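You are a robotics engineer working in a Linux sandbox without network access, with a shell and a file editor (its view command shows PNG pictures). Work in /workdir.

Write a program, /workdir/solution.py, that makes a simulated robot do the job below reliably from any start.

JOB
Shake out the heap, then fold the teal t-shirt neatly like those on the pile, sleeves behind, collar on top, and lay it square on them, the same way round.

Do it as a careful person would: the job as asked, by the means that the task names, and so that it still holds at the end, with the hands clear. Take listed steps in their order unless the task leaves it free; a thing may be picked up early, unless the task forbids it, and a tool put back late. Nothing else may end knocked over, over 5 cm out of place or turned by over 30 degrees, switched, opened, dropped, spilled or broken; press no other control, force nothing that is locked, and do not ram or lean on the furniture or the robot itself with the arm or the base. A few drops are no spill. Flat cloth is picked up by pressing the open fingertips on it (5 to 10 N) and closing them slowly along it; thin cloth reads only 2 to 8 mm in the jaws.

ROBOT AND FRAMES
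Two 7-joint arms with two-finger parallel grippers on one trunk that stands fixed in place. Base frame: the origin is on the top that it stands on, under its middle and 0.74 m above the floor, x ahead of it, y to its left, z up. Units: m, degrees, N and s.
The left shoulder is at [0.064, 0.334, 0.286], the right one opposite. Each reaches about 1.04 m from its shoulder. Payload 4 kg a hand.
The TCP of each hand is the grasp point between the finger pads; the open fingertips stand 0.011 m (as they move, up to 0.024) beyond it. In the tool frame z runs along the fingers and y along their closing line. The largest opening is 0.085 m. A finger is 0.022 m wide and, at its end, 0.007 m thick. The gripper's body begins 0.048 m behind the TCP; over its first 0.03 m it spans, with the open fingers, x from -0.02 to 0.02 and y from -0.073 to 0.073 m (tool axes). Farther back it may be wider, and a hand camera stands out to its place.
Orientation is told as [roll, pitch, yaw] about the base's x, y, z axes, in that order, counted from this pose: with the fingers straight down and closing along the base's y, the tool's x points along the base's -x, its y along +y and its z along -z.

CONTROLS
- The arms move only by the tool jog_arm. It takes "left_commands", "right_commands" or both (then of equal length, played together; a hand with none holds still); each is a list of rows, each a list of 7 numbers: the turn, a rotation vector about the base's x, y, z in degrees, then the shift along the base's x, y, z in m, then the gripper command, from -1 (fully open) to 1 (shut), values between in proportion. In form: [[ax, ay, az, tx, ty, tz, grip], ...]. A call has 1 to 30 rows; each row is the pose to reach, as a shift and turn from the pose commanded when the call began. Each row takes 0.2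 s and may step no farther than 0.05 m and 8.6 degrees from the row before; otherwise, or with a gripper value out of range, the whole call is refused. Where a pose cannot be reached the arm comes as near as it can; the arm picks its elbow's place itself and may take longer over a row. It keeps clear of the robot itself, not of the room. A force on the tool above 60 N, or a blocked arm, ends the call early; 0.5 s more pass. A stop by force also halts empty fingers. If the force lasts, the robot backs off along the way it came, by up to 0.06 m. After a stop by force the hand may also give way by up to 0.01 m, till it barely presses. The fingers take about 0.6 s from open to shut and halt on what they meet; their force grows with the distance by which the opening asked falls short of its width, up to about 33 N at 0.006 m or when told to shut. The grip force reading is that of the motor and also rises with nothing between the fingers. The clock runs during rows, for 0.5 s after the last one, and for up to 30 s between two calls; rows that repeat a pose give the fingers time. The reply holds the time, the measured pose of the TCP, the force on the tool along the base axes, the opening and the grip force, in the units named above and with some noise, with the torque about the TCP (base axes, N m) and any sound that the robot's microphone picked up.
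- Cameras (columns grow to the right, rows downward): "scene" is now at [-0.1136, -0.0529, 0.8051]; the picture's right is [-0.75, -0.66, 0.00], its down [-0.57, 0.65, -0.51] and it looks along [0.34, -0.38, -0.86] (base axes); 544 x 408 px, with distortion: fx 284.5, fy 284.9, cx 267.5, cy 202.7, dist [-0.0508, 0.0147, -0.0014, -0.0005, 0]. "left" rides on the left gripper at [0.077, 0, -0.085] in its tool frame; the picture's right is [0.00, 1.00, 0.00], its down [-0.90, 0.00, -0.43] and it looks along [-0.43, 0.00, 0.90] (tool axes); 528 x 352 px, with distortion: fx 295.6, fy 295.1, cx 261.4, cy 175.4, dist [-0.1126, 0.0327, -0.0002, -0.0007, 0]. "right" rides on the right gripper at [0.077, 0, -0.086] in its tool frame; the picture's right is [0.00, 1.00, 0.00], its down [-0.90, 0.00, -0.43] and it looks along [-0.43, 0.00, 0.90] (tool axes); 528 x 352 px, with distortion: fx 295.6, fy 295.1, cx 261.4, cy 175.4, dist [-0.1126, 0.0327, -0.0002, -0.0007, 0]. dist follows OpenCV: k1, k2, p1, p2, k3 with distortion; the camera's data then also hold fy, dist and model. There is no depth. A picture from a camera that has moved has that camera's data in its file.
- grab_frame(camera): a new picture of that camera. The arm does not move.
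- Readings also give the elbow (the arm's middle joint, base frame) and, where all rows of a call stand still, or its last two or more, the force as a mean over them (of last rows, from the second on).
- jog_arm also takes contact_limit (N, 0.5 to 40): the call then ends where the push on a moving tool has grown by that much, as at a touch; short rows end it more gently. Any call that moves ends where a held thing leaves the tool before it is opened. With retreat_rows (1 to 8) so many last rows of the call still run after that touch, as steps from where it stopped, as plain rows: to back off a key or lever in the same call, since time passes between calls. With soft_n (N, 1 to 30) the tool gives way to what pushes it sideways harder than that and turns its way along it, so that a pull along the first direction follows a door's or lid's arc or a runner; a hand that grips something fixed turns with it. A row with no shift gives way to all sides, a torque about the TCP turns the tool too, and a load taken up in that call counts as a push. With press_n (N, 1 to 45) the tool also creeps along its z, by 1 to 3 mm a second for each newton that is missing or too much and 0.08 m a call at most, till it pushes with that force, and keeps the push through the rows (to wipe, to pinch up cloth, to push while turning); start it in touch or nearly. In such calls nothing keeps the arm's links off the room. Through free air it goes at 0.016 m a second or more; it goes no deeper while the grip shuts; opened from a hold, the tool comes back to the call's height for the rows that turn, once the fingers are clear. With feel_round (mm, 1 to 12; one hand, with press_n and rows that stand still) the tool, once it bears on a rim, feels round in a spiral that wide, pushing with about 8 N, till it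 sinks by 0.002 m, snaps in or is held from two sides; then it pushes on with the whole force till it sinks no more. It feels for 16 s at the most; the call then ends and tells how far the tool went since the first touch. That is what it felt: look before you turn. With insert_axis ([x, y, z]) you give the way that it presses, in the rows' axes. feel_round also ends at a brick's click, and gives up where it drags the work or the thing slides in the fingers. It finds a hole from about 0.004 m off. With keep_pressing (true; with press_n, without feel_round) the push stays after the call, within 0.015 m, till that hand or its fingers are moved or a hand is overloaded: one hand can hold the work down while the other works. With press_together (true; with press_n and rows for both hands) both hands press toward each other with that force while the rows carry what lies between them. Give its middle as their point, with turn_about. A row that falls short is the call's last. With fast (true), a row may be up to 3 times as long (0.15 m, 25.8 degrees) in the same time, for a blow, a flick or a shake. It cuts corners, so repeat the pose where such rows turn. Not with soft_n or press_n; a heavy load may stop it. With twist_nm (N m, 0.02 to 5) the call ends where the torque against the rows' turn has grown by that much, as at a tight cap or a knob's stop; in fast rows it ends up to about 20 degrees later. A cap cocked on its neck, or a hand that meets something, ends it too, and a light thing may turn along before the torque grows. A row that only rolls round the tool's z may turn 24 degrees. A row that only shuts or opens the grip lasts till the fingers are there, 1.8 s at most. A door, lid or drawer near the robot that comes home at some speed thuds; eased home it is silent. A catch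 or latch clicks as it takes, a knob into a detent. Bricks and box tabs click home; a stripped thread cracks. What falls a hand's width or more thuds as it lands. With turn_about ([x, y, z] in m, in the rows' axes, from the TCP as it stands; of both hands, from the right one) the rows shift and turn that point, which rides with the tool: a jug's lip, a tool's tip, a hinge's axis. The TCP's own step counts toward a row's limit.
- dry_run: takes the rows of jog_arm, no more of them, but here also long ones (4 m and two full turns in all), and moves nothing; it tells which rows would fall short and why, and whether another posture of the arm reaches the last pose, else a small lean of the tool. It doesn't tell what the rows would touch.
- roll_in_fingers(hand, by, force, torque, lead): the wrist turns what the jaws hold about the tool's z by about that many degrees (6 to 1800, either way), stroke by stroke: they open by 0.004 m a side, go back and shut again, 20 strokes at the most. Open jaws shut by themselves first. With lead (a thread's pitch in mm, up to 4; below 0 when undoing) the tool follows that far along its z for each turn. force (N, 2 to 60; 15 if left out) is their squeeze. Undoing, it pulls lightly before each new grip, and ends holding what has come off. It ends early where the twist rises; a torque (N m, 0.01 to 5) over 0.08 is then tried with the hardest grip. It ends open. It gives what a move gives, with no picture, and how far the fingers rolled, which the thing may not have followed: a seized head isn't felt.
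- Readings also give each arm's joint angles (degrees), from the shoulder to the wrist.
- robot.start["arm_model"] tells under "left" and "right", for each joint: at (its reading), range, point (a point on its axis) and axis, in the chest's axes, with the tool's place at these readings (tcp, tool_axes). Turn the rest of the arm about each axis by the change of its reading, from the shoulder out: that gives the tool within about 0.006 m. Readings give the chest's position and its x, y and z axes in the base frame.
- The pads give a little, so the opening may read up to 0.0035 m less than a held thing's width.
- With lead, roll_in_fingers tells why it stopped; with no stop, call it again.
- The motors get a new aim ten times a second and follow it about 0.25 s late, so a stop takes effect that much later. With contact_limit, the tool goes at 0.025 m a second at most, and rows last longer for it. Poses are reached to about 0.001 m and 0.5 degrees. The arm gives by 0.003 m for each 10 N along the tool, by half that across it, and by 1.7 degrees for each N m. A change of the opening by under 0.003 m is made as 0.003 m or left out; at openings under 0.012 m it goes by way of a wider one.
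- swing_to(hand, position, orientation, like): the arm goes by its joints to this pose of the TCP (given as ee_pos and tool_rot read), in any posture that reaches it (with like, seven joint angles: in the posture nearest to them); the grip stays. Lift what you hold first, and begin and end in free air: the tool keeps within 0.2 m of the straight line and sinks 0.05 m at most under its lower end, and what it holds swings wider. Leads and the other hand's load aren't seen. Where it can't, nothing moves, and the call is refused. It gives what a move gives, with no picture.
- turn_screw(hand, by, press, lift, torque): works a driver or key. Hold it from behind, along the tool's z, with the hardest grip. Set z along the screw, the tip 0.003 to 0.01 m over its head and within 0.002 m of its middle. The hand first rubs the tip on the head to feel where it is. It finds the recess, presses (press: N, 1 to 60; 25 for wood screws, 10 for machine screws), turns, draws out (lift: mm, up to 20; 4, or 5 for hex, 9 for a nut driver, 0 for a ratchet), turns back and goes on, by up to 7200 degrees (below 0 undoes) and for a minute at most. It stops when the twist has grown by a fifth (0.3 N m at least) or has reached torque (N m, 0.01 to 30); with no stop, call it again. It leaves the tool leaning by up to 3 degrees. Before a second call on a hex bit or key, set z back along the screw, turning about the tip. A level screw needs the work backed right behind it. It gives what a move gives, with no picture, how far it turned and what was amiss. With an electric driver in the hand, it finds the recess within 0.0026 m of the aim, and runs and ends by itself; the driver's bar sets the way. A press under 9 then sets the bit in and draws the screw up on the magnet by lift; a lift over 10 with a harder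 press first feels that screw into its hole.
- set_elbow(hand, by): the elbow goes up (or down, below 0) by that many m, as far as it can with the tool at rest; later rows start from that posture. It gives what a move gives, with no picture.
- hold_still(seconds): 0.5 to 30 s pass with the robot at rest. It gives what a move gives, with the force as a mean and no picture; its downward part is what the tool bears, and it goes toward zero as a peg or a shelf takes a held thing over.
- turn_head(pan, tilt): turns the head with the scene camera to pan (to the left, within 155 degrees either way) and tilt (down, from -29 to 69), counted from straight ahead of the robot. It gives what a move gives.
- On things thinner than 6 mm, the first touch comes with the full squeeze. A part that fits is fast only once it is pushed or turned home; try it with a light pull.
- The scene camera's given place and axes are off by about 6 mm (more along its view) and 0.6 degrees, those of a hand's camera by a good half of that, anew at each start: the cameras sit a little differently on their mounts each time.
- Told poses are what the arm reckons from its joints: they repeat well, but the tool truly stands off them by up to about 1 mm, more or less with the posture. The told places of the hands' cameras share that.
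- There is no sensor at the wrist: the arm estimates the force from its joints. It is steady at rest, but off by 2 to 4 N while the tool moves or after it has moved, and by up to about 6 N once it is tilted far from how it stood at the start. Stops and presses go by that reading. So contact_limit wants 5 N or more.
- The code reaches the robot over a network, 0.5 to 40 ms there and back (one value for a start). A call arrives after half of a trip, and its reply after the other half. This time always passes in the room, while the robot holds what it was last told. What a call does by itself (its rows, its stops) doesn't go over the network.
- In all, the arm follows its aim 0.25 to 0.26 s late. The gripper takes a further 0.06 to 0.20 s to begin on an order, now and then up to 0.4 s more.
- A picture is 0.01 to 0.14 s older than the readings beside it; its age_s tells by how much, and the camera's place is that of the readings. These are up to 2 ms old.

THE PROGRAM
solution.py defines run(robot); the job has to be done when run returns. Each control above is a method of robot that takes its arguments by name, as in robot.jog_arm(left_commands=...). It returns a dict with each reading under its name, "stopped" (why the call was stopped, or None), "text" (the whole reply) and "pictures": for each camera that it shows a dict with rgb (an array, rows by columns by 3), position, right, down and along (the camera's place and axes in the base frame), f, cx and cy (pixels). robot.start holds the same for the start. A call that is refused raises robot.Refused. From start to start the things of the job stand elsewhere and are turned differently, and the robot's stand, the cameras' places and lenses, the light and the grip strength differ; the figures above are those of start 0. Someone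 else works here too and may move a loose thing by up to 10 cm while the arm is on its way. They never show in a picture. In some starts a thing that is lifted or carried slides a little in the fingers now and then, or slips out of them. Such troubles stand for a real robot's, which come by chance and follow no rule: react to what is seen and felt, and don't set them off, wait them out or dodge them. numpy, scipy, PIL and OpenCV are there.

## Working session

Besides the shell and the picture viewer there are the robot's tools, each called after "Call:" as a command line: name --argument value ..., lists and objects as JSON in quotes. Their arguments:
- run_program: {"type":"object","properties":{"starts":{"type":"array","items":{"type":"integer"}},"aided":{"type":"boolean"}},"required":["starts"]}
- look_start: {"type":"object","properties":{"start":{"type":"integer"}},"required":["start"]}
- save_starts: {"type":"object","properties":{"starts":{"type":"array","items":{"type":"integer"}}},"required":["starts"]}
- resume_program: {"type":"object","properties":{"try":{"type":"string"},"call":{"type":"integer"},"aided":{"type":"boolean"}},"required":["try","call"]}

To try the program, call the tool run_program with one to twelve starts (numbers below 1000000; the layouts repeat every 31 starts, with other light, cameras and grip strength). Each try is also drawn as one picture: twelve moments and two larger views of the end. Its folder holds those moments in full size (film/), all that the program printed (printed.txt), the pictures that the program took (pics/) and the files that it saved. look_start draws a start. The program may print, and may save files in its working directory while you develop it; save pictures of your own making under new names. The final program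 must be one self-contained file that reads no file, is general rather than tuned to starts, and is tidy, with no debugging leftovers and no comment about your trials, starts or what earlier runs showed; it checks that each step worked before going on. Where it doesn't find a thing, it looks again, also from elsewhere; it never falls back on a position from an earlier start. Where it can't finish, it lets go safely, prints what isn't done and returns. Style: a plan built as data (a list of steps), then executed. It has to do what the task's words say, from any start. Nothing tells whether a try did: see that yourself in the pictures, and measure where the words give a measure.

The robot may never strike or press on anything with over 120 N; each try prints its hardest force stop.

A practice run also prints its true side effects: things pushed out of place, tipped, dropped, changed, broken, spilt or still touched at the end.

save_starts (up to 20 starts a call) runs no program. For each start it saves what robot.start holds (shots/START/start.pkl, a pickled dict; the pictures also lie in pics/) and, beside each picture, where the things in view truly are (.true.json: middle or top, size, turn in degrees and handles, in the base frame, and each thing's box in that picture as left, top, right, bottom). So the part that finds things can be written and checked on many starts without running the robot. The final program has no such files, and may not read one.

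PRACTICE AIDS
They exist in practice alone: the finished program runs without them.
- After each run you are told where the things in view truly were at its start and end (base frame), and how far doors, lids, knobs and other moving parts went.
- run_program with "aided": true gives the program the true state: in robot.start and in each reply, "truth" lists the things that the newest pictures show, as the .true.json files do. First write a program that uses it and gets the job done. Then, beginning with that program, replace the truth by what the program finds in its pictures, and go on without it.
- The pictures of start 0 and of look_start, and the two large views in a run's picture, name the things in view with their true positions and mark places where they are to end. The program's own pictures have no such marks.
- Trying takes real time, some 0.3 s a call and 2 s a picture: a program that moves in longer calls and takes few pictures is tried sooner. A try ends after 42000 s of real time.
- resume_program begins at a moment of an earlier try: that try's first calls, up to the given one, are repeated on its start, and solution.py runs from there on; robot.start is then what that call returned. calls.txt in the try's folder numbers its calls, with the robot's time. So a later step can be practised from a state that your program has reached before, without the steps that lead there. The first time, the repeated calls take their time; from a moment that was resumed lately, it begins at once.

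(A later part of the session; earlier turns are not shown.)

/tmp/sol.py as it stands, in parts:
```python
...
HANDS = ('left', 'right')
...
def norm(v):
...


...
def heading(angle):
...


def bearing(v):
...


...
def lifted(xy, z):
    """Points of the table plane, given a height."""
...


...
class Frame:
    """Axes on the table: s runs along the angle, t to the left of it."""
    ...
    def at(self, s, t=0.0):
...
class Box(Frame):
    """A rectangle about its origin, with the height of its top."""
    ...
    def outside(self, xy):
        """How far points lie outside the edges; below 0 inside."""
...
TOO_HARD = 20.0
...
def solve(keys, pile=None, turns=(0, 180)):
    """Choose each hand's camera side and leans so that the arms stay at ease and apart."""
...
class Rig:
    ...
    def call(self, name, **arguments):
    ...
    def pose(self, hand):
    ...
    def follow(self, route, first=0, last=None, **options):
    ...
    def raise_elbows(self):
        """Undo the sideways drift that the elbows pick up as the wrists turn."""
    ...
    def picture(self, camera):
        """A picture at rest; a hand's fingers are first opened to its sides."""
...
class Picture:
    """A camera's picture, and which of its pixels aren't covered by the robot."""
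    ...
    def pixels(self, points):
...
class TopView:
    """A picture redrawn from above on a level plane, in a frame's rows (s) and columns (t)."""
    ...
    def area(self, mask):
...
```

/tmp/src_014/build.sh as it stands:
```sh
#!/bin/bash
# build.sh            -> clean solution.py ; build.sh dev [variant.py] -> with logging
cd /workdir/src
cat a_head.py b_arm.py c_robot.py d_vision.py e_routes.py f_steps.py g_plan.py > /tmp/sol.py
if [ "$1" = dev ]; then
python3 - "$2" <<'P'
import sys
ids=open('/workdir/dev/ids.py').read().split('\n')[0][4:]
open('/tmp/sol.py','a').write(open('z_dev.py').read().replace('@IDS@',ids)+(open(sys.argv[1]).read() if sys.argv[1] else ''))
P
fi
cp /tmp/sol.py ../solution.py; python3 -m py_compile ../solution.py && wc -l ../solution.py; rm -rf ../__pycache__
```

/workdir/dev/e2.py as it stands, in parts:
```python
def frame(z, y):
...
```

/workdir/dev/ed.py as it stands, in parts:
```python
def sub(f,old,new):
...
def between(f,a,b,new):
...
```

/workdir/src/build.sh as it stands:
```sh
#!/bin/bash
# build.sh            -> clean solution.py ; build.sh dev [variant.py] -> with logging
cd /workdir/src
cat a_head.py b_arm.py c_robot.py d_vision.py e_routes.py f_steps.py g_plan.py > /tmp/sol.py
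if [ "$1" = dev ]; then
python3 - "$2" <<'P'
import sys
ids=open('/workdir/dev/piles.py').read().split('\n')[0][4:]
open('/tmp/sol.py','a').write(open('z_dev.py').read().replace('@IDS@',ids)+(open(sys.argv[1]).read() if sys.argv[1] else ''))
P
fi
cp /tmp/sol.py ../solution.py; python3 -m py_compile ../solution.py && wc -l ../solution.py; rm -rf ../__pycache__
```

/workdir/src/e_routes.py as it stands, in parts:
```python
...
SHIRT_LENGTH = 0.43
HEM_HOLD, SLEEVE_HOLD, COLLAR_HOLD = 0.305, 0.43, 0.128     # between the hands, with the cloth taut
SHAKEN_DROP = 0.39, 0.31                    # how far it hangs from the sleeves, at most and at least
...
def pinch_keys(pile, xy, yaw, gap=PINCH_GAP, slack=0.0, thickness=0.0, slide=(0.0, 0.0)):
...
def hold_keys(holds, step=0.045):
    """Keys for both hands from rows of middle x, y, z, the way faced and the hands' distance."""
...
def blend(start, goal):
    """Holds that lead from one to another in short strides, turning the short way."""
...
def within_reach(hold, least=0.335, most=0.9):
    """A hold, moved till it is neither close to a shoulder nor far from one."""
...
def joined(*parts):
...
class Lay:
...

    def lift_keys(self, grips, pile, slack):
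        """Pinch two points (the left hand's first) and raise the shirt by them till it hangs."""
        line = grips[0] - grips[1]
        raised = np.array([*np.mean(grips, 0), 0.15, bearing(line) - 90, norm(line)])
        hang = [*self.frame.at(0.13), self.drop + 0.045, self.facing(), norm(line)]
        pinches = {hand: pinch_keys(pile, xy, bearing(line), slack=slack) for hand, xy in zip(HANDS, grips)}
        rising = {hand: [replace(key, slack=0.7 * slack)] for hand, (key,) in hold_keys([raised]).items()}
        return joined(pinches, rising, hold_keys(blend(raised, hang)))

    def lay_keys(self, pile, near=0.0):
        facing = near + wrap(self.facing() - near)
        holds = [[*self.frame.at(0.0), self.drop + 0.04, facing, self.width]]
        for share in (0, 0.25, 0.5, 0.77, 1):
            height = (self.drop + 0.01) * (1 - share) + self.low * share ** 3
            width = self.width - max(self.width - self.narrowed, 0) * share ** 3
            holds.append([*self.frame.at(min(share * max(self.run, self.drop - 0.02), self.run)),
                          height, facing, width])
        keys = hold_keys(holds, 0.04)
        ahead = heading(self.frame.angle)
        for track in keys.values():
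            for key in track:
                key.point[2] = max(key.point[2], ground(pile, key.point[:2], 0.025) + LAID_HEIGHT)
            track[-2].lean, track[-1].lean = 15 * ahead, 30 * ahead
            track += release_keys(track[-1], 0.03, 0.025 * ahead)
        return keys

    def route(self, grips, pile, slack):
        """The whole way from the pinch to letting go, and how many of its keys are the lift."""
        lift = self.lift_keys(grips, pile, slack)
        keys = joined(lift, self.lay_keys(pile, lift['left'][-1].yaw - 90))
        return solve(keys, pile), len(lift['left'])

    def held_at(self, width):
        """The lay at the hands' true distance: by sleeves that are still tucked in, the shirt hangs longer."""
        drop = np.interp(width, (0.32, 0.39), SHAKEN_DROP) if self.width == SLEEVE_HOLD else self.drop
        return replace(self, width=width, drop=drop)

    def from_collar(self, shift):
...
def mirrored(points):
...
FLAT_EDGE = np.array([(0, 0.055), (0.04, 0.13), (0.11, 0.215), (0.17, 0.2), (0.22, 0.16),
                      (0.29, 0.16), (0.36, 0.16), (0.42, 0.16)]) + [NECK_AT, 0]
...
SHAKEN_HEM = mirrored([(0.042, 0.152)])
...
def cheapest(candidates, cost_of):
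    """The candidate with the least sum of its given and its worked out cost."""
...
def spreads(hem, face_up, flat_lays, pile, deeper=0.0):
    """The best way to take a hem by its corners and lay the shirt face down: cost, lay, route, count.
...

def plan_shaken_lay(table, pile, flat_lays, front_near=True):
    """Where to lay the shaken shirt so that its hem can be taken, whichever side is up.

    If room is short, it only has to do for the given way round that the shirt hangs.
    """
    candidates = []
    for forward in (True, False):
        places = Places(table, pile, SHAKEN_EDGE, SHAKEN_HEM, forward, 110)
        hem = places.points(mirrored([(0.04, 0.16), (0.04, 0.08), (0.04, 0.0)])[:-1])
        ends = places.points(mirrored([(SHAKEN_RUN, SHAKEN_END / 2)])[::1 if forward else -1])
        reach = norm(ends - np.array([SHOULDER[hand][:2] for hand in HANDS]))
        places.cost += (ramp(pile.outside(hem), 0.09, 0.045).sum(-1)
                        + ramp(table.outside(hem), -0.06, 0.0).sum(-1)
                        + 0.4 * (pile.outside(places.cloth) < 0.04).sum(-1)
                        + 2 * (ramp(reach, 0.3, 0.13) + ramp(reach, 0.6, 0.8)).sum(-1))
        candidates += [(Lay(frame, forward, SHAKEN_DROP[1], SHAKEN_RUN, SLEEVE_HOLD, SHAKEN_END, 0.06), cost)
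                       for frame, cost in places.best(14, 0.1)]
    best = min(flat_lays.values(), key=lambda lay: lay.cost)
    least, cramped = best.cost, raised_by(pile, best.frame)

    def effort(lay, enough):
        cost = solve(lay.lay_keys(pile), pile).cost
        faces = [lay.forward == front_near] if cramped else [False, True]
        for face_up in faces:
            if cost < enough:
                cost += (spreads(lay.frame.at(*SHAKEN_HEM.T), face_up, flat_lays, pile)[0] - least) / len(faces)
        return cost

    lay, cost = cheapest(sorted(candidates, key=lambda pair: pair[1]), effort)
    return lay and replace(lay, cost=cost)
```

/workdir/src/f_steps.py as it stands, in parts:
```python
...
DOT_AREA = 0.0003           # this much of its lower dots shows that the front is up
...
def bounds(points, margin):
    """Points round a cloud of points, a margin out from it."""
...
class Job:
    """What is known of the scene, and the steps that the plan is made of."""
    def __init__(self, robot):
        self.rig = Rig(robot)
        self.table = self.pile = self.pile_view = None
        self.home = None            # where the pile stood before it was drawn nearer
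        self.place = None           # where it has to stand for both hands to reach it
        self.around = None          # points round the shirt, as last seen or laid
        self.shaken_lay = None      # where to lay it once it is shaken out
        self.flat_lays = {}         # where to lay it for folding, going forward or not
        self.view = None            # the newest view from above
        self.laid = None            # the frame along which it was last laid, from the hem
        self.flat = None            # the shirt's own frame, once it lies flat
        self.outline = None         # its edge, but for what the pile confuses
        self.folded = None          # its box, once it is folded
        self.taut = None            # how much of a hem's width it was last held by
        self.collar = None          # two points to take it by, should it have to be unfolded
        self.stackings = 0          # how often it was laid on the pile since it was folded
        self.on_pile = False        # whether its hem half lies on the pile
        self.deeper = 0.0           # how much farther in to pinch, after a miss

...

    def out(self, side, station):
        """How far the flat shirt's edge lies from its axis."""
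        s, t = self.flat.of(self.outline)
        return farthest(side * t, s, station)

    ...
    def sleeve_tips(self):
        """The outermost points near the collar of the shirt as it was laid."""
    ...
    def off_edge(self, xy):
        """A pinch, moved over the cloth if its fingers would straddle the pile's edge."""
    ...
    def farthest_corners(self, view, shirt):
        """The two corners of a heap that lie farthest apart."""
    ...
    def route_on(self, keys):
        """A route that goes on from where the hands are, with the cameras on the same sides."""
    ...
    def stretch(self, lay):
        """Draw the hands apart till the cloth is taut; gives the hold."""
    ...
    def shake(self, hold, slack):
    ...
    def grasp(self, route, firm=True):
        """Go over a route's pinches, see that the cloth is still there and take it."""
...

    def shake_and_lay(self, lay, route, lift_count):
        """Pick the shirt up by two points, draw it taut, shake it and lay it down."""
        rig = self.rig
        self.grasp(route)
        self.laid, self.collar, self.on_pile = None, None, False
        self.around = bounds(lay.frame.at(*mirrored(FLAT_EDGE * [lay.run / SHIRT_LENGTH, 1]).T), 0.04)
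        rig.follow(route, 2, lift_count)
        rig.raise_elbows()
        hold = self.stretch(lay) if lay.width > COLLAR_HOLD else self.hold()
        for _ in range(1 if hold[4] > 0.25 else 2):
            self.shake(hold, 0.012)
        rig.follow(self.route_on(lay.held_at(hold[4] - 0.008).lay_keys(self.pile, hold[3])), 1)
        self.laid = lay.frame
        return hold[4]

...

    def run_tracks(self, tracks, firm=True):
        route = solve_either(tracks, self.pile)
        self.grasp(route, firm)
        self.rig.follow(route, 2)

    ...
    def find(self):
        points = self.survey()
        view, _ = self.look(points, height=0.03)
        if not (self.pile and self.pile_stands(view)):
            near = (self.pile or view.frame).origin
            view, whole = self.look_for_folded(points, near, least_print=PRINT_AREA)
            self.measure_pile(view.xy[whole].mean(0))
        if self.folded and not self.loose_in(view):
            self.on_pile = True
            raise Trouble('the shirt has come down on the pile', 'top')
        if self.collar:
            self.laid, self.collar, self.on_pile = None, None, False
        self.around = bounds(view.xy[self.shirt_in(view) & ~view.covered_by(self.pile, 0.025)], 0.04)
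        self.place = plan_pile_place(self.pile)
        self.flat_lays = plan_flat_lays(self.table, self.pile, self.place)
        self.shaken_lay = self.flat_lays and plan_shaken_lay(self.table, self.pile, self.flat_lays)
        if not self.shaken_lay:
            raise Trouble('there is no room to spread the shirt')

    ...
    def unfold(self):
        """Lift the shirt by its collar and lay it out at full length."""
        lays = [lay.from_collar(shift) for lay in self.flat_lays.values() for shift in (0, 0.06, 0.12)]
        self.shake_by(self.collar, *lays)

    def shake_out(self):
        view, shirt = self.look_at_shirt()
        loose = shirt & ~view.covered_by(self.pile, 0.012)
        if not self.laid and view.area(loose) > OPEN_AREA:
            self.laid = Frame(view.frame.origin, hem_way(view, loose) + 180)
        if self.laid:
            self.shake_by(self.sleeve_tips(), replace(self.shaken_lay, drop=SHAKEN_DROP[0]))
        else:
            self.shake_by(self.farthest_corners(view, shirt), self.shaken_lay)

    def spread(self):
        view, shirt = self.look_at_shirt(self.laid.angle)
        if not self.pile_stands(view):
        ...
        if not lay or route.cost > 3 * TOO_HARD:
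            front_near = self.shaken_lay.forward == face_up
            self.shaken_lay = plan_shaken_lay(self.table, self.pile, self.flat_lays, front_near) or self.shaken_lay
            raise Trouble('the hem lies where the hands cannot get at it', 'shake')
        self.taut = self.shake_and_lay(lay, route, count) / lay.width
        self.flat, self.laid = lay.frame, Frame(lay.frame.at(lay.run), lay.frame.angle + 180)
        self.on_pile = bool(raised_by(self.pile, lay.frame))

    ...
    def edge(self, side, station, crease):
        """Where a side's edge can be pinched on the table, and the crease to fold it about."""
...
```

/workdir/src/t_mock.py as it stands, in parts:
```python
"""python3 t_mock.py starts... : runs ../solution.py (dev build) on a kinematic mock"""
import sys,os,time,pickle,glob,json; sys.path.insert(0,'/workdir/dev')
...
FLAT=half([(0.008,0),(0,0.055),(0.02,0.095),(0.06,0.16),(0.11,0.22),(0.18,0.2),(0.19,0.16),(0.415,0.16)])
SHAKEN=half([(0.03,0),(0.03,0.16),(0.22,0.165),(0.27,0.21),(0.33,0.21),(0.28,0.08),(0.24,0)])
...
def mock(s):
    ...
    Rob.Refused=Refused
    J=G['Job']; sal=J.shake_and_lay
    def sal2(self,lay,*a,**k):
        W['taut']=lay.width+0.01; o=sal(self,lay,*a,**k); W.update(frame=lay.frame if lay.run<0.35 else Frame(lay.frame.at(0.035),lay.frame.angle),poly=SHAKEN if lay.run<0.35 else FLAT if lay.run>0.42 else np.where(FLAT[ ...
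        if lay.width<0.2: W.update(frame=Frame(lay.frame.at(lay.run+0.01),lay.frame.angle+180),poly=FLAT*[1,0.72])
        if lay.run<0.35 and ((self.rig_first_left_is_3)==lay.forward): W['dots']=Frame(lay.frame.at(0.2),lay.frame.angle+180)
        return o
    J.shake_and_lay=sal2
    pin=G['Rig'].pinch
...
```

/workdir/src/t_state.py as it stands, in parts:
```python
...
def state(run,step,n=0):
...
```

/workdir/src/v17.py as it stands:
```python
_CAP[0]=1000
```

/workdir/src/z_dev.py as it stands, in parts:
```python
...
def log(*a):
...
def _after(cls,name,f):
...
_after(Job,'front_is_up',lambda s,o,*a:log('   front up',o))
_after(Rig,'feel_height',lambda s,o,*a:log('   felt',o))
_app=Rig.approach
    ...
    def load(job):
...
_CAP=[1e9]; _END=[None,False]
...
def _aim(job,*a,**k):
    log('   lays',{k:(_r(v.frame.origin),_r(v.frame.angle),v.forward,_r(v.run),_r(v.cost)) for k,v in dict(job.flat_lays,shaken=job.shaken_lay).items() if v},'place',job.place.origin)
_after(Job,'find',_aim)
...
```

View /workdir/pics/v.png

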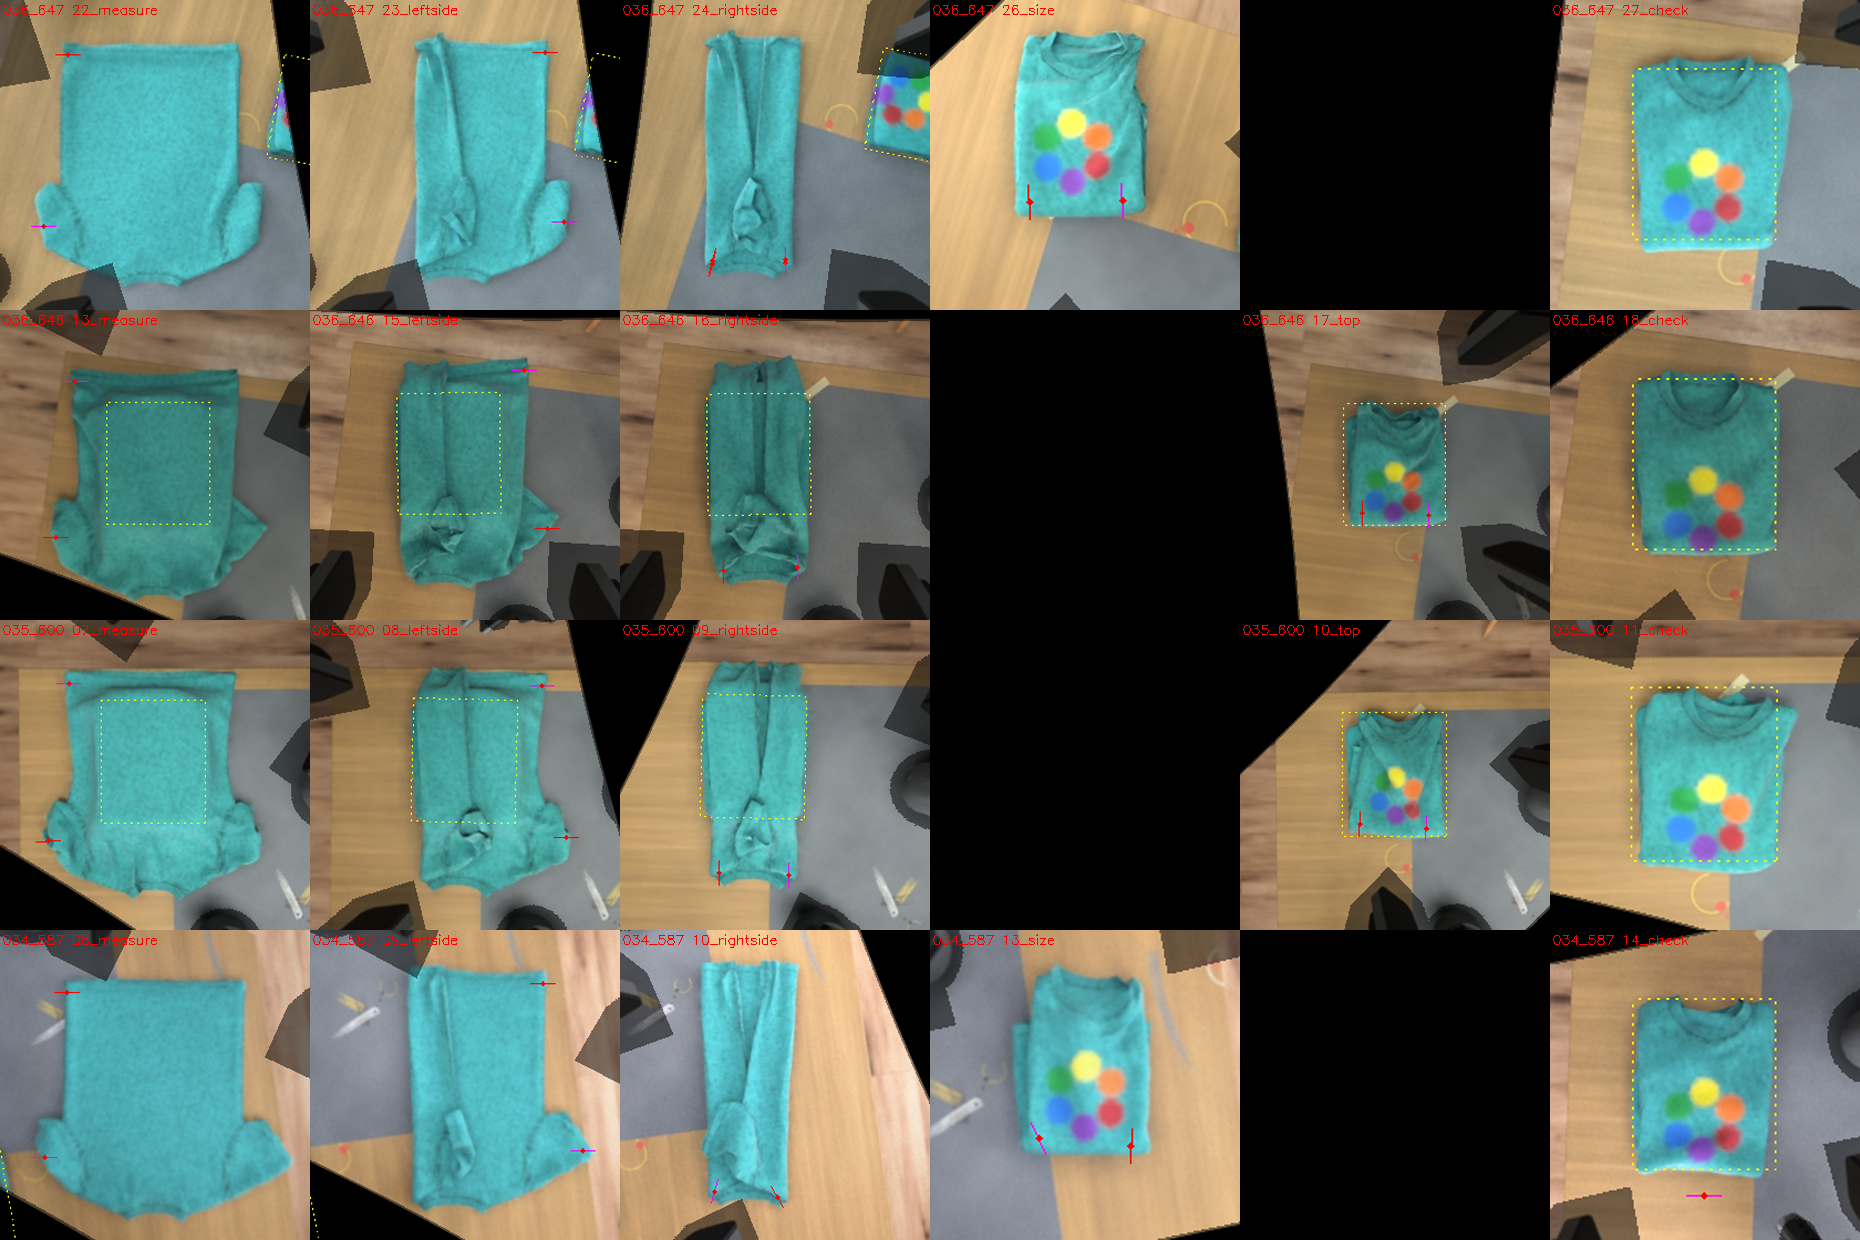

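```bash
cd /workdir/src; export PYTHONPATH=.:../dev:$PYTHONPATH; python3 - <<'E'
from ed import *
sub('e_routes.py','''def plan_shaken_lay(table, pile, flat_lays, front_near=True):
    """Where to lay the shaken shirt so that its hem can be taken, whichever side is up.

    If room is short, it only has to do for the given way round that the shirt hangs.
    """
''','''def plan_shaken_lay(table, pile, flat_lays, front_near):
    """Where to lay the shaken shirt so that its hem can be taken, given the way round that it hangs.

    Face down is better: a shirt that needn't be turned over spreads out more fully.
    """
''')
between('e_routes.py',"    best = min(flat_lays.values(), key=lambda lay: lay.cost)\n","    lay, cost = cheapest(sorted(candidates",'''    least = min(lay.cost for lay in flat_lays.values())

    def effort(lay, enough):
        face_up = lay.forward == front_near
        cost = solve(lay.lay_keys(pile), pile).cost + 9 * face_up
        if cost < enough:
            cost += spreads(lay.frame.at(*SHAKEN_HEM.T), face_up, flat_lays, pile)[0] - least
        return cost

''')
E
sed -n '/^def plan_shaken_lay/,$p' e_routes.py | tail -16; cat ../dev/ed.py
```

```text
                        + ramp(table.outside(hem), -0.06, 0.0).sum(-1)
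                        + 0.4 * (pile.outside(places.cloth) < 0.04).sum(-1)
                        + 2 * (ramp(reach, 0.3, 0.13) + ramp(reach, 0.6, 0.8)).sum(-1))
        candidates += [(Lay(frame, forward, SHAKEN_DROP[1], SHAKEN_RUN, SLEEVE_HOLD, SHAKEN_END, 0.06), cost)
                       for frame, cost in places.best(14, 0.1)]
    least = min(lay.cost for lay in flat_lays.values())

    def effort(lay, enough):
        face_up = lay.forward == front_near
        cost = solve(lay.lay_keys(pile), pile).cost + 9 * face_up
        if cost < enough:
            cost += spreads(lay.frame.at(*SHAKEN_HEM.T), face_up, flat_lays, pile)[0] - least
        return cost

    lay, cost = cheapest(sorted(candidates, key=lambda pair: pair[1]), effort)
    return lay and replace(lay, cost=cost)
def sub(f,old,new):
    f='/workdir/src/'+f; s=open(f).read(); assert s.count(old)==1,(f,s.count(old),old); open(f,'w').write(s.replace(old,new))
def between(f,a,b,new):
    f='/workdir/src/'+f; s=open(f).read(); i=s.index(a); j=s.index(b,i) if b else len(s); open(f,'w').write(s[:i]+new+s[j:])
```

```bash
cd /workdir/src; export PYTHONPATH=.:../dev:$PYTHONPATH; python3 - <<'E'
from ed import *
between('e_routes.py',"    def lift_keys(self, grips, pile, slack):","        for share in (0, 0.25, 0.5, 0.77, 1):",'''    def edge(self):
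        return self.frame.at(*mirrored(FLAT_EDGE * [self.run / SHIRT_LENGTH, 1]).T)

    def lay_keys(self, pile, hold=None):
        first = [*self.frame.at(0.0), self.drop + 0.04, self.facing(), self.width]
        *way, first = [first] if hold is None else blend(hold, first)
        holds, facing = [within_reach(between) for between in way] + [first], first[3]
''')
between('e_routes.py',"    def route(self, grips, pile, slack):","    def held_at",'''    def route(self, grips, pile, slack):
        """The whole way from two pinches (the left hand's first) on, and how many of its keys are the lift."""
        line = grips[0] - grips[1]
        raised = np.array([*np.mean(grips, 0), 0.15, bearing(line) - 90, norm(line)])
        lift = blend(raised, [*self.frame.at(0.13), self.drop + 0.045, self.facing(), norm(line)])
        pinches = {hand: pinch_keys(pile, xy, bearing(line), slack=slack) for hand, xy in zip(HANDS, grips)}
        rising = {hand: [replace(key, slack=0.7 * slack)] for hand, (key,) in hold_keys([raised]).items()}
        keys = joined(pinches, rising, hold_keys(lift))
        return solve(joined(keys, self.lay_keys(pile, lift[-1])), pile), len(keys['left'])

''')
sub('f_steps.py',"""        self.shaken_lay = None      # where to lay it once it is shaken out
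""","""        self.front_near = True      # whether its front faced the robot when it last hung by its sleeves
        self.shaken_lays = {}       # where to lay it once it is shaken out, if it does so or not
""")
between('f_steps.py',"    def shake_and_lay(self, lay, route, lift_count):","    def run_tracks",'''    def lift_and_shake(self, lay, route, lift_count):
        """Pick the shirt up by two points, draw it taut and shake it; gives the hold."""
        self.grasp(route)
        self.laid, self.collar, self.on_pile, self.around = None, None, False, bounds(lay.edge(), 0.04)
        self.rig.follow(route, 2, lift_count)
        self.rig.raise_elbows()
        hold = self.stretch(lay) if lay.width > COLLAR_HOLD else self.hold()
        for _ in range(1 if hold[4] > 0.25 else 2):
            self.shake(hold, 0.012)
        return hold

    def shake_by(self, corners, *lays):
        """Shake the shirt by two corners, on the way to the easiest of some lays; gives the hold and that lay."""
        grips = np.array([self.off_edge(corner.point + (0.022 + self.deeper) * corner.inward) for corner in corners])
        options = [(lay, *lay.route(order, self.pile, 60)) for lay in lays for order in (grips, grips[::-1])]
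        lay, route, count = min(options, key=lambda option: option[0].cost + option[1].cost)
        return self.lift_and_shake(lay, route, count), lay

    def lay_down(self, hold, *lays):
        """Lay the hanging shirt down by the first of some lays that the arms can manage."""
        for lay in lays:
            route = self.route_on(lay.held_at(hold[4] - 0.008).lay_keys(self.pile, hold))
            if route.cost < 1.5 * TOO_HARD:
                break
        self.around = bounds(lay.edge(), 0.04)
        self.rig.follow(route, 1)
        self.laid = lay.frame

''')
sub('f_steps.py','''    def out(self, side, station):''','''    def front_is_near(self, hold):
        """Whether the head's camera sees the print on the shirt that hangs by its sleeves."""
        self.rig.call('turn_head', pan=float(bearing(hold)), tilt=55.0)
        view = TopView(self.rig.picture('scene'), Frame(hold[:2], hold[3]), hold[2] - 0.09, half=0.2)
        return view.area(view.lower_print & (Box(hold[:2], hold[3], 0.12, 0.24).outside(view.xy) < 0)) > DOT_AREA

    def out(self, side, station):''')
sub('f_steps.py','''        self.shaken_lay = self.flat_lays and plan_shaken_lay(self.table, self.pile, self.flat_lays)
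        if not self.shaken_lay:
''','''        self.shaken_lays = {near: self.flat_lays and plan_shaken_lay(self.table, self.pile, self.flat_lays, near)
                            for near in (True, False)}
        if not all(self.shaken_lays.values()):
''')
sub('f_steps.py',"        self.shake_by(self.collar, *lays)\n","        self.lay_down(*self.shake_by(self.collar, *lays))\n")
sub('f_steps.py','''        if self.laid:
            self.shake_by(self.sleeve_tips(), replace(self.shaken_lay, drop=SHAKEN_DROP[0]))
        else:
            self.shake_by(self.farthest_corners(view, shirt), self.shaken_lay)
''','''        lay = self.shaken_lays[self.front_near]
        if self.laid:
            hold, _ = self.shake_by(self.sleeve_tips(), replace(lay, drop=SHAKEN_DROP[0]))
        else:
            hold, _ = self.shake_by(self.farthest_corners(view, shirt), lay)
        self.front_near = self.front_is_near(hold)
        self.lay_down(hold, self.shaken_lays[self.front_near], lay)
''')
sub('f_steps.py','''            front_near = self.shaken_lay.forward == face_up
            self.shaken_lay = plan_shaken_lay(self.table, self.pile, self.flat_lays, front_near) or self.shaken_lay
''','')
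sub('f_steps.py','''        self.taut = self.shake_and_lay(lay, route, count) / lay.width
''','''        hold = self.lift_and_shake(lay, route, count)
        self.lay_down(hold, lay)
        self.taut = hold[4] / lay.width
''')
sub('z_dev.py',"dict(job.flat_lays,shaken=job.shaken_lay)","dict(job.flat_lays,near=job.shaken_lays[True],far=job.shaken_lays[False])")
sub('z_dev.py',"_after(Rig,'feel_height'","""def _fin(job,o,hold):
    _N[0]+=1; pickle.dump((dict(job.rig.state['pictures']['scene']),hold,[job.rig.pose(h) for h in HANDS]),open('h%02d.pkl'%_N[0],'wb')); log('   front near',o,hold)
_after(Job,'front_is_near',_fin)
_after(Job,'route_on',lambda s,o,*a:o.cost>3 and log('   on',o.cost))
_after(Rig,'feel_height'""")
between('t_mock.py',"    J=G['Job']; sal=J.shake_and_lay","        if lay.width<0.2","""    J=G['Job']; sal=J.lay_down; las=J.lift_and_shake; fin=J.front_is_near
    def las2(self,lay,*a): W['taut']=lay.width+0.01; return las(self,lay,*a)
    J.lift_and_shake=las2
    def fin2(self,hold): fin(self,hold); return self.rig_first_left_is_3
    J.front_is_near=fin2
    def sal2(self,hold,*lays):
        o=sal(self,hold,*lays); lay=[l for l in lays if l.frame is self.laid][0]; G['log']('   MOCK laid',lay.forward,lay is lays[0]); W.update(frame=lay.frame if lay.run<0.35 else Frame(lay.frame.at(0.035),lay.frame.angle),poly=SHAKEN if lay.run<0.35 else FLAT if lay.run>0.42 else np.where(FLAT[:,:1]>0.185,FLAT*[0.93,0.92],FLAT),dots=None,z=0.008)
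""")
sub('t_mock.py',"J.shake_and_lay=sal2","J.lay_down=sal2")
E
./build.sh dev v17.py; OMP_NUM_THREADS=1 OPENBLAS_NUM_THREADS=1 timeout 570 python3 t_mock.py 0 28 30 19 5 14 16 18 1 26 3 29 15 13; for s in 0 28 30 19 5 14 16 18 1 26 3 29 15 13; do echo == $s; sed -n '/lays/,/STEP measure/p' /tmp/mock/$s/log.txt | grep -E "lays|route| on |laid" | cut -c8-260; done
```

```text
2065 ../solution.py
0 t 409.6 routes 0.0 12.6 6.5 1.6 1.2 25.8 0.0 17.3 0.0 
      MOCK strain l,r,crowd ([13.6, 0.0, 0.0], 0, 1, 'half', 'span 0.73 bend 84 twist 107 rad 0.71 body 0.017 own 0.615 low 0.178') 
      MOCK strain l,r,crowd ([13.6, 0.0, 0.0], 0, 1, 'half', 'span 0.73 bend 84 twist 107 rad 0.71 body 0.017 own 0.615 low 0.178') 
      MOCK strain l,r,crowd ([10.1, 0.0, 0.0], 0, 4, 'half', 'span 0.72 bend 81 twist 107 rad 0.71 body 0.017 own 0.615 low 0.161')
28 t 424.2 routes 0.0 13.0 6.1 0.5 0.4 11.7 0.0 15.3 0.0
30 t 364.4 routes 0.0 7.7 8.0 2.2 1.9 8.4 11.0
19 t 367.2 routes 1.2 2.4 8.4 2.5 1.8 8.9 15.4
5 t 380.7 routes 0.0 2.1 3.4 4.0 2.0 15.6 16.3 
      MOCK strain l,r,crowd ([0.0, 0.0, 6.6], 3, 4, 'left side', 'span 0.60 bend 60 twist -51 rad 0.59 body 0.031 own 0.464 low 0.102') 
      MOCK strain l,r,crowd ([0.2, 4.8, 0.6], 1, 2, 'half', 'span 0.26 bend 17 twist -108 rad 0.26 body 0.039 own 0.170 low 0.058') 
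      MOCK strain l,r,crowd ([0.2, 4.8, 0.6], 0, 4, 'half', 'span 0.26 bend 17 twist -108 rad 0.26 body 0.039 own 0.170 low 0.058')
14 t 366.7 routes 0.0 4.7 4.3 10.4 2.5 7.2 9.8
16 t 367.2 routes 0.0 13.2 4.5 0.4 0.3 10.3 8.7
18 t 336.2 routes 0.0 11.5 4.5 0.4 0.6 10.5 9.9
1 t 355.7 routes 0.0 9.2 4.3 1.0 0.5 10.5 10.5
26 t 356.4 routes 0.0 12.1 3.9 0.6 1.9 10.6 11.6
3 t 362.9 routes 0.0 10.2 4.0 0.2 0.6 15.1 11.5
29 t 403.8 routes 0.5 4.0 8.4 1.2 0.5 16.6 0.0 13.7 0.0
15 t 417.3 routes 0.3 9.8 8.3 2.2 1.0 8.2 0.0 11.9 0.0
13 t 371.7 routes 0.0 1.5 3.3 4.0 1.6 8.9 15.7
== 0
   43    lays {True: ([0.124, -0.021], -22.063, True, 0.43, 72.336), False: ([0.541, -0.329], 127.937, False, 0.43, 24.809), 'near': ([0.452, -0.019], -122.063, False, 0.29, 19.254), 'far': ([0.234, -0.163], 27.937, True, 0.29, 7.61)} place [0.36, -0.47
   44    route 12.6 l at [0.332, -0.376] yaw 68 lean 18/24 r at [0.534, -0.349] yaw 8 lean 6/30
   44    MOCK laid True True
   45    route 6.5 l at [0.197, -0.03] yaw 298 lean 0/50 r at [0.325, -0.267] yaw 118 lean 6/24
   45    on 4.32
   45    on 8.288
   45    MOCK laid False True
== 28
   51    lays {True: ([0.164, 0.146], -41.874, True, 0.43, 40.479), False: ([0.597, -0.27], 138.126, False, 0.43, 20.724), 'near': ([0.262, -0.104], 48.126, True, 0.29, 22.826), 'far': ([0.234, -0.105], 28.126, True, 0.29, 7.431)} place [0.387, -0.444]
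   51    route 13.0 l at [0.413, -0.392] yaw -48 lean 24/35 r at [0.612, -0.349] yaw 12 lean 12/12
   52    MOCK laid True True
   52    route 6.1 l at [0.197, 0.027] yaw 298 lean 6/50 r at [0.325, -0.209] yaw 118 lean 0/24
   53    on 3.862
   53    on 8.086
   53    MOCK laid False True
== 30
   38    lays {True: ([0.154, 0.161], -34.145, True, 0.43, 24.035), False: ([0.68, -0.044], 175.855, False, 0.43, 19.311), 'near': ([0.637, -0.002], -154.145, False, 0.29, 9.707), 'far': ([0.254, 0.12], -24.145, True, 0.29, 9.124)} place [0.333, -0.431]
   38    route 7.7 l at [0.472, -0.3] yaw -28 lean 18/30 r at [0.675, -0.294] yaw 2 lean 12/24
   39    on 4.823
   39    MOCK laid True True
   40    route 8.0 l at [0.348, 0.223] yaw 66 lean 0/35 r at [0.236, -0.025] yaw 66 lean 0/37
   40    on 8.605
   40    MOCK laid False True
== 19
   45    lays {True: ([0.166, 0.088], -39.209, True, 0.43, 31.997), False: ([0.646, -0.131], 170.791, False, 0.43, 23.064), 'near': ([0.502, 0.035], -129.209, False, 0.29, 14.708), 'far': ([0.249, -0.13], 20.791, True, 0.29, 9.5)} place [0.224, -0.469]
   46    route 2.4 l at [0.325, -0.238] yaw 340 lean 6/24 r at [0.516, -0.306] yaw 340 lean 0/30
   47    MOCK laid True True
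   47    route 8.4 l at [0.235, 0.009] yaw 291 lean 6/35 r at [0.331, -0.245] yaw 111 lean 0/37
   47    on 11.206
   47    MOCK laid False True
== 5
   38    lays {True: ([0.156, -0.036], 19.855, True, 0.43, 17.72), False: ([0.597, 0.223], -140.145, False, 0.43, 19.504), 'near': ([0.616, 0.103], 159.855, False, 0.29, 5.471), 'far': ([0.216, -0.016], 19.855, True, 0.29, 9.713)} place [0.595, -0.237]
   38    route 2.1 l at [0.657, 0.119] yaw 39 lean 0/24 r at [0.5, -0.01] yaw 39 lean 0/30
   39    MOCK laid False True
   40    route 3.4 l at [0.627, 0.243] yaw 250 lean 6/30 r at [0.534, -0.012] yaw 70 lean 0/8
   40    MOCK laid True True
== 14
   30    lays {True: ([0.087, 0.016], 8.776, True, 0.43, 20.143), False: ([0.524, -0.114], 138.776, False, 0.43, 55.62), 'near': ([0.486, -0.013], 128.776, False, 0.29, 7.502), 'far': ([0.33, 0.191], -71.224, True, 0.29, 10.023)} place [0.475, 0.388]
   31    route 4.7 l at [0.15, 0.51] yaw 122 lean 18/39 r at [0.258, 0.335] yaw 122 lean 6/24
   32    MOCK laid False True
   32    route 4.3 l at [0.568, 0.102] yaw 219 lean 6/30 r at [0.357, -0.069] yaw 39 lean 0/19
   32    on 3.641
   32    MOCK laid True True
== 16
   17    lays {True: ([0.197, 0.095], -49.221, True, 0.41, 21.152), 'near': ([0.505, 0.059], -142.221, False, 0.29, 13.621), 'far': ([0.224, 0.094], -52.221, True, 0.29, 14.314)} place [0.371, -0.095]
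   18    route 13.2 l at [0.163, 0.202] yaw 284 lean 18/24 r at [0.108, 0.005] yaw 314 lean 12/24
   18    MOCK laid False True
   19    route 4.5 l at [0.393, 0.144] yaw 307 lean 6/20 r at [0.558, -0.072] yaw 127 lean 0/30
   19    on 3.786
   19    MOCK laid True True
== 18
   17    lays {True: ([0.192, 0.075], -43.722, True, 0.41, 22.828), 'near': ([0.488, 0.056], -136.722, False, 0.29, 14.55), 'far': ([0.219, 0.078], -56.722, True, 0.29, 15.886)} place [0.384, -0.097]
   18    route 11.5 l at [0.143, 0.239] yaw 302 lean 30/30 r at [0.149, 0.035] yaw 302 lean 18/24
   18    MOCK laid False True
   19    route 4.5 l at [0.367, 0.129] yaw 313 lean 6/20 r at [0.554, -0.069] yaw 133 lean 0/30
   19    on 3.777
   19    MOCK laid True True
== 1
   19    lays {True: ([0.181, 0.079], -46.676, True, 0.41, 17.63), 'near': ([0.421, 0.116], -116.676, False, 0.29, 9.733), 'far': ([0.251, 0.121], -66.676, True, 0.29, 12.596)} place [0.358, -0.108]
   21    route 9.2 l at [0.185, 0.23] yaw 296 lean 24/24 r at [0.171, 0.026] yaw 296 lean 12/30
   21    MOCK laid False True
   22    route 4.3 l at [0.283, 0.143] yaw 333 lean 0/11 r at [0.525, 0.022] yaw 153 lean 6/30
   22    on 3.704
   22    MOCK laid True True
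== 26
   20    lays {True: ([0.142, 0.052], -37.04, True, 0.41, 18.207), 'near': ([0.5, 0.033], -137.04, False, 0.29, 11.09), 'far': ([0.155, -0.258], 42.96, True, 0.29, 15.776)} place [0.347, -0.103]
   22    route 12.1 l at [0.205, 0.205] yaw 207 lean 24/35 r at [0.094, 0.034] yaw 27 lean 12/12
   22    MOCK laid False True
   22    route 3.9 l at [0.38, 0.107] yaw 313 lean 6/11 r at [0.565, -0.091] yaw 133 lean 0/30
   23    on 3.475
   23    MOCK laid True True
== 3
   24    lays {True: ([0.11, 0.091], -35.681, True, 0.41, 20.319), 'near': ([0.431, 0.106], -125.681, False, 0.29, 12.324), 'far': ([0.13, -0.244], 54.319, True, 0.29, 46.981)} place [0.314, -0.056]
   25    route 10.2 l at [0.192, 0.245] yaw 290 lean 24/24 r at [0.157, 0.044] yaw 290 lean 12/24
   25    MOCK laid False True
   26    route 4.0 l at [0.3, 0.155] yaw 324 lean 0/11 r at [0.519, -0.002] yaw 144 lean 6/30
   26    MOCK laid True True
== 29
   42    lays {True: ([0.141, 0.039], -32.97, True, 0.43, 30.051), False: ([0.606, -0.313], 147.03, False, 0.43, 24.96), 'near': ([0.573, -0.172], -162.97, False, 0.29, 11.448), 'far': ([0.219, -0.171], 27.03, True, 0.29, 9.365)} place [0.286, -0.452]
   42    route 4.0 l at [0.328, -0.303] yaw 306 lean 6/30 r at [0.514, -0.387] yaw 336 lean 0/24
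   43    MOCK laid True True
   44    route 8.4 l at [0.19, -0.032] yaw 297 lean 0/50 r at [0.313, -0.274] yaw 127 lean 6/37
   44    on 3.964
   44    on 9.944
   44    MOCK laid False True
== 15
   54    lays {True: ([0.147, 0.083], -32.892, True, 0.43, 22.255), False: ([0.644, -0.143], 167.108, False, 0.43, 20.53), 'near': ([0.52, 0.033], -132.892, False, 0.29, 7.669), 'far': ([0.25, -0.127], 17.108, True, 0.29, 9.298)} place [0.342, -0.389]
   55    route 9.8 l at [0.417, -0.384] yaw 300 lean 24/35 r at [0.621, -0.385] yaw 360 lean 6/39
   55    MOCK laid True True
   56    route 8.3 l at [0.245, 0.015] yaw 287 lean 6/35 r at [0.325, -0.245] yaw 107 lean 0/33
   57    on 11.284
   57    MOCK laid False True
== 13
   45    lays {True: ([0.135, -0.043], 20.762, True, 0.43, 18.292), False: ([0.692, 0.205], -159.238, False, 0.43, 19.369), 'near': ([0.476, -0.058], 130.762, False, 0.29, 5.219), 'far': ([0.236, -0.061], 0.762, True, 0.29, 9.692)} place [0.578, -0.237]
   45    route 1.5 l at [0.585, 0.131] yaw 35 lean 6/32 r at [0.419, 0.016] yaw 35 lean 0/19
   46    MOCK laid False True
   47    route 3.3 l at [0.554, 0.059] yaw 221 lean 6/30 r at [0.349, -0.119] yaw 41 lean 0/8
   47    MOCK laid True True
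```

```bash
cd /workdir/src; export PYTHONPATH=.:../dev:$PYTHONPATH; python3 - <<'E'
from t_state import *
for s in (0,28,30,19,5,14,16,18,1,26,3,29,15,13):
    T=open(f'/tmp/mock/{s}/log.txt').read(); h=np.array(eval(re.search(r'front near \S+ (.*)',T)[1])); st=load(s); P=Picture(st['pictures']['scene'],np.zeros((0,3)),[],False)
    f=Frame(h[:2],h[3]); d=h[:2]-P.position[:2]
    print(s,st['head pan, tilt'],h,P.pixels(lifted(f.at(0.0,np.array([-0.1,0.1])),h[2]-0.09)).round().tolist(),'graze %.2f'%(d@heading(h[3])/(P.position[2]-h[2]+0.09)))
E
```

```text
0 [-48.8, 59.3] [ 0.383 -0.129  0.355 57.937  0.448] [[128.0, 148.0], [132.0, 215.0]] graze 0.37
28 [-31.1, 48.7] [ 3.4900e-01 -7.0000e-03  3.5500e-01  4.8126e+01  4.4900e-01] [[182.0, 211.0], [147.0, 277.0]] graze 0.58
30 [-41.0, 40.7] [ 0.52  -0.059  0.355 25.855  0.448] [[168.0, 221.0], [122.0, 264.0]] graze 0.97
19 [-16.0, 55.4] [ 0.42  -0.065  0.355 50.791  0.448] [[252.0, 153.0], [224.0, 194.0]] graze 0.53
5 [0.8, 50.5] [  0.494   0.147   0.355 -20.145   0.448] [[253.0, 181.0], [196.0, 165.0]] graze 0.89
14 [59.1, 58.2] [  0.405   0.089   0.355 -51.224   0.449] [[454.0, 255.0], [454.0, 185.0]] graze 0.57
16 [43.8, 68.8] [ 4.0200e-01 -2.1000e-02  3.5500e-01  3.7779e+01  4.4900e-01] [[455.0, 162.0], [381.0, 155.0]] graze 0.71
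18 [42.7, 67.0] [ 3.9300e-01 -3.3000e-02  3.5500e-01  4.3278e+01  4.4800e-01] [[480.0, 164.0], [397.0, 164.0]] graze 0.60
1 [28.0, 64.5] [ 0.363  0.     0.355 63.324  0.449] [[402.0, 128.0], [341.0, 168.0]] graze 0.34
26 [42.5, 66.1] [ 0.404 -0.056  0.355 42.96   0.421] [[468.0, 174.0], [393.0, 174.0]] graze 0.59
3 [41.1, 68.8] [3.5500e-01 1.0000e-03 3.5500e-01 5.4319e+01 4.4900e-01] [[420.0, 154.0], [356.0, 168.0]] graze 0.46
29 [-45.4, 50.8] [ 0.449 -0.211  0.355 17.03   0.449] [[197.0, 171.0], [154.0, 213.0]] graze 0.88
15 [-47.5, 51.7] [ 0.431 -0.063  0.355 47.108  0.448] [[124.0, 194.0], [102.0, 259.0]] graze 0.66
13 [5.7, 52.3] [ 3.9100e-01  4.0000e-02  3.5500e-01 -4.9238e+01  4.4800e-01] [[291.0, 211.0], [255.0, 173.0]] graze 0.52
```

```bash
cd /workdir/src; export PYTHONPATH=.:../dev:$PYTHONPATH; python3 - <<'E'
from ed import *
sub('f_steps.py',"        self.rig.call('turn_head', pan=float(bearing(hold)), tilt=55.0)\n","")
E
cat > v21.py <<'E'
_fn=Job.front_is_near
def _fn2(job,hold):
    seen=_fn(job,hold); t=[t for t in job.rig.state.get('truth') or [] if t['name']=='teal t-shirt' and 'own_corners' in t]
    if not t: return seen
    d=norm(np.array(t[0]['own_corners'])-job.rig.pose('left')[:3]); log('   truly near',bool(d[3]<d[2]),d)
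    return bool(d[3]<d[2])
Job.front_is_near=_fn2
_CAP[0]=600; _END[0]='unfold'
E
./build.sh dev v21.py; OMP_NUM_THREADS=1 OPENBLAS_NUM_THREADS=1 timeout 570 python3 t_mock.py 8 21; grep "truly" /tmp/mock/8/log.txt
```

```text
2071 ../solution.py
8 t 383.0 routes 0.0 5.5 4.5 6.1 3.1 10.4 13.8
21 t 378.9 routes 0.0 6.9 4.9 0.9 3.1 11.3 11.3
 138.1    34    truly near False [0.476, 0.485, 0.434, 0.534]
```

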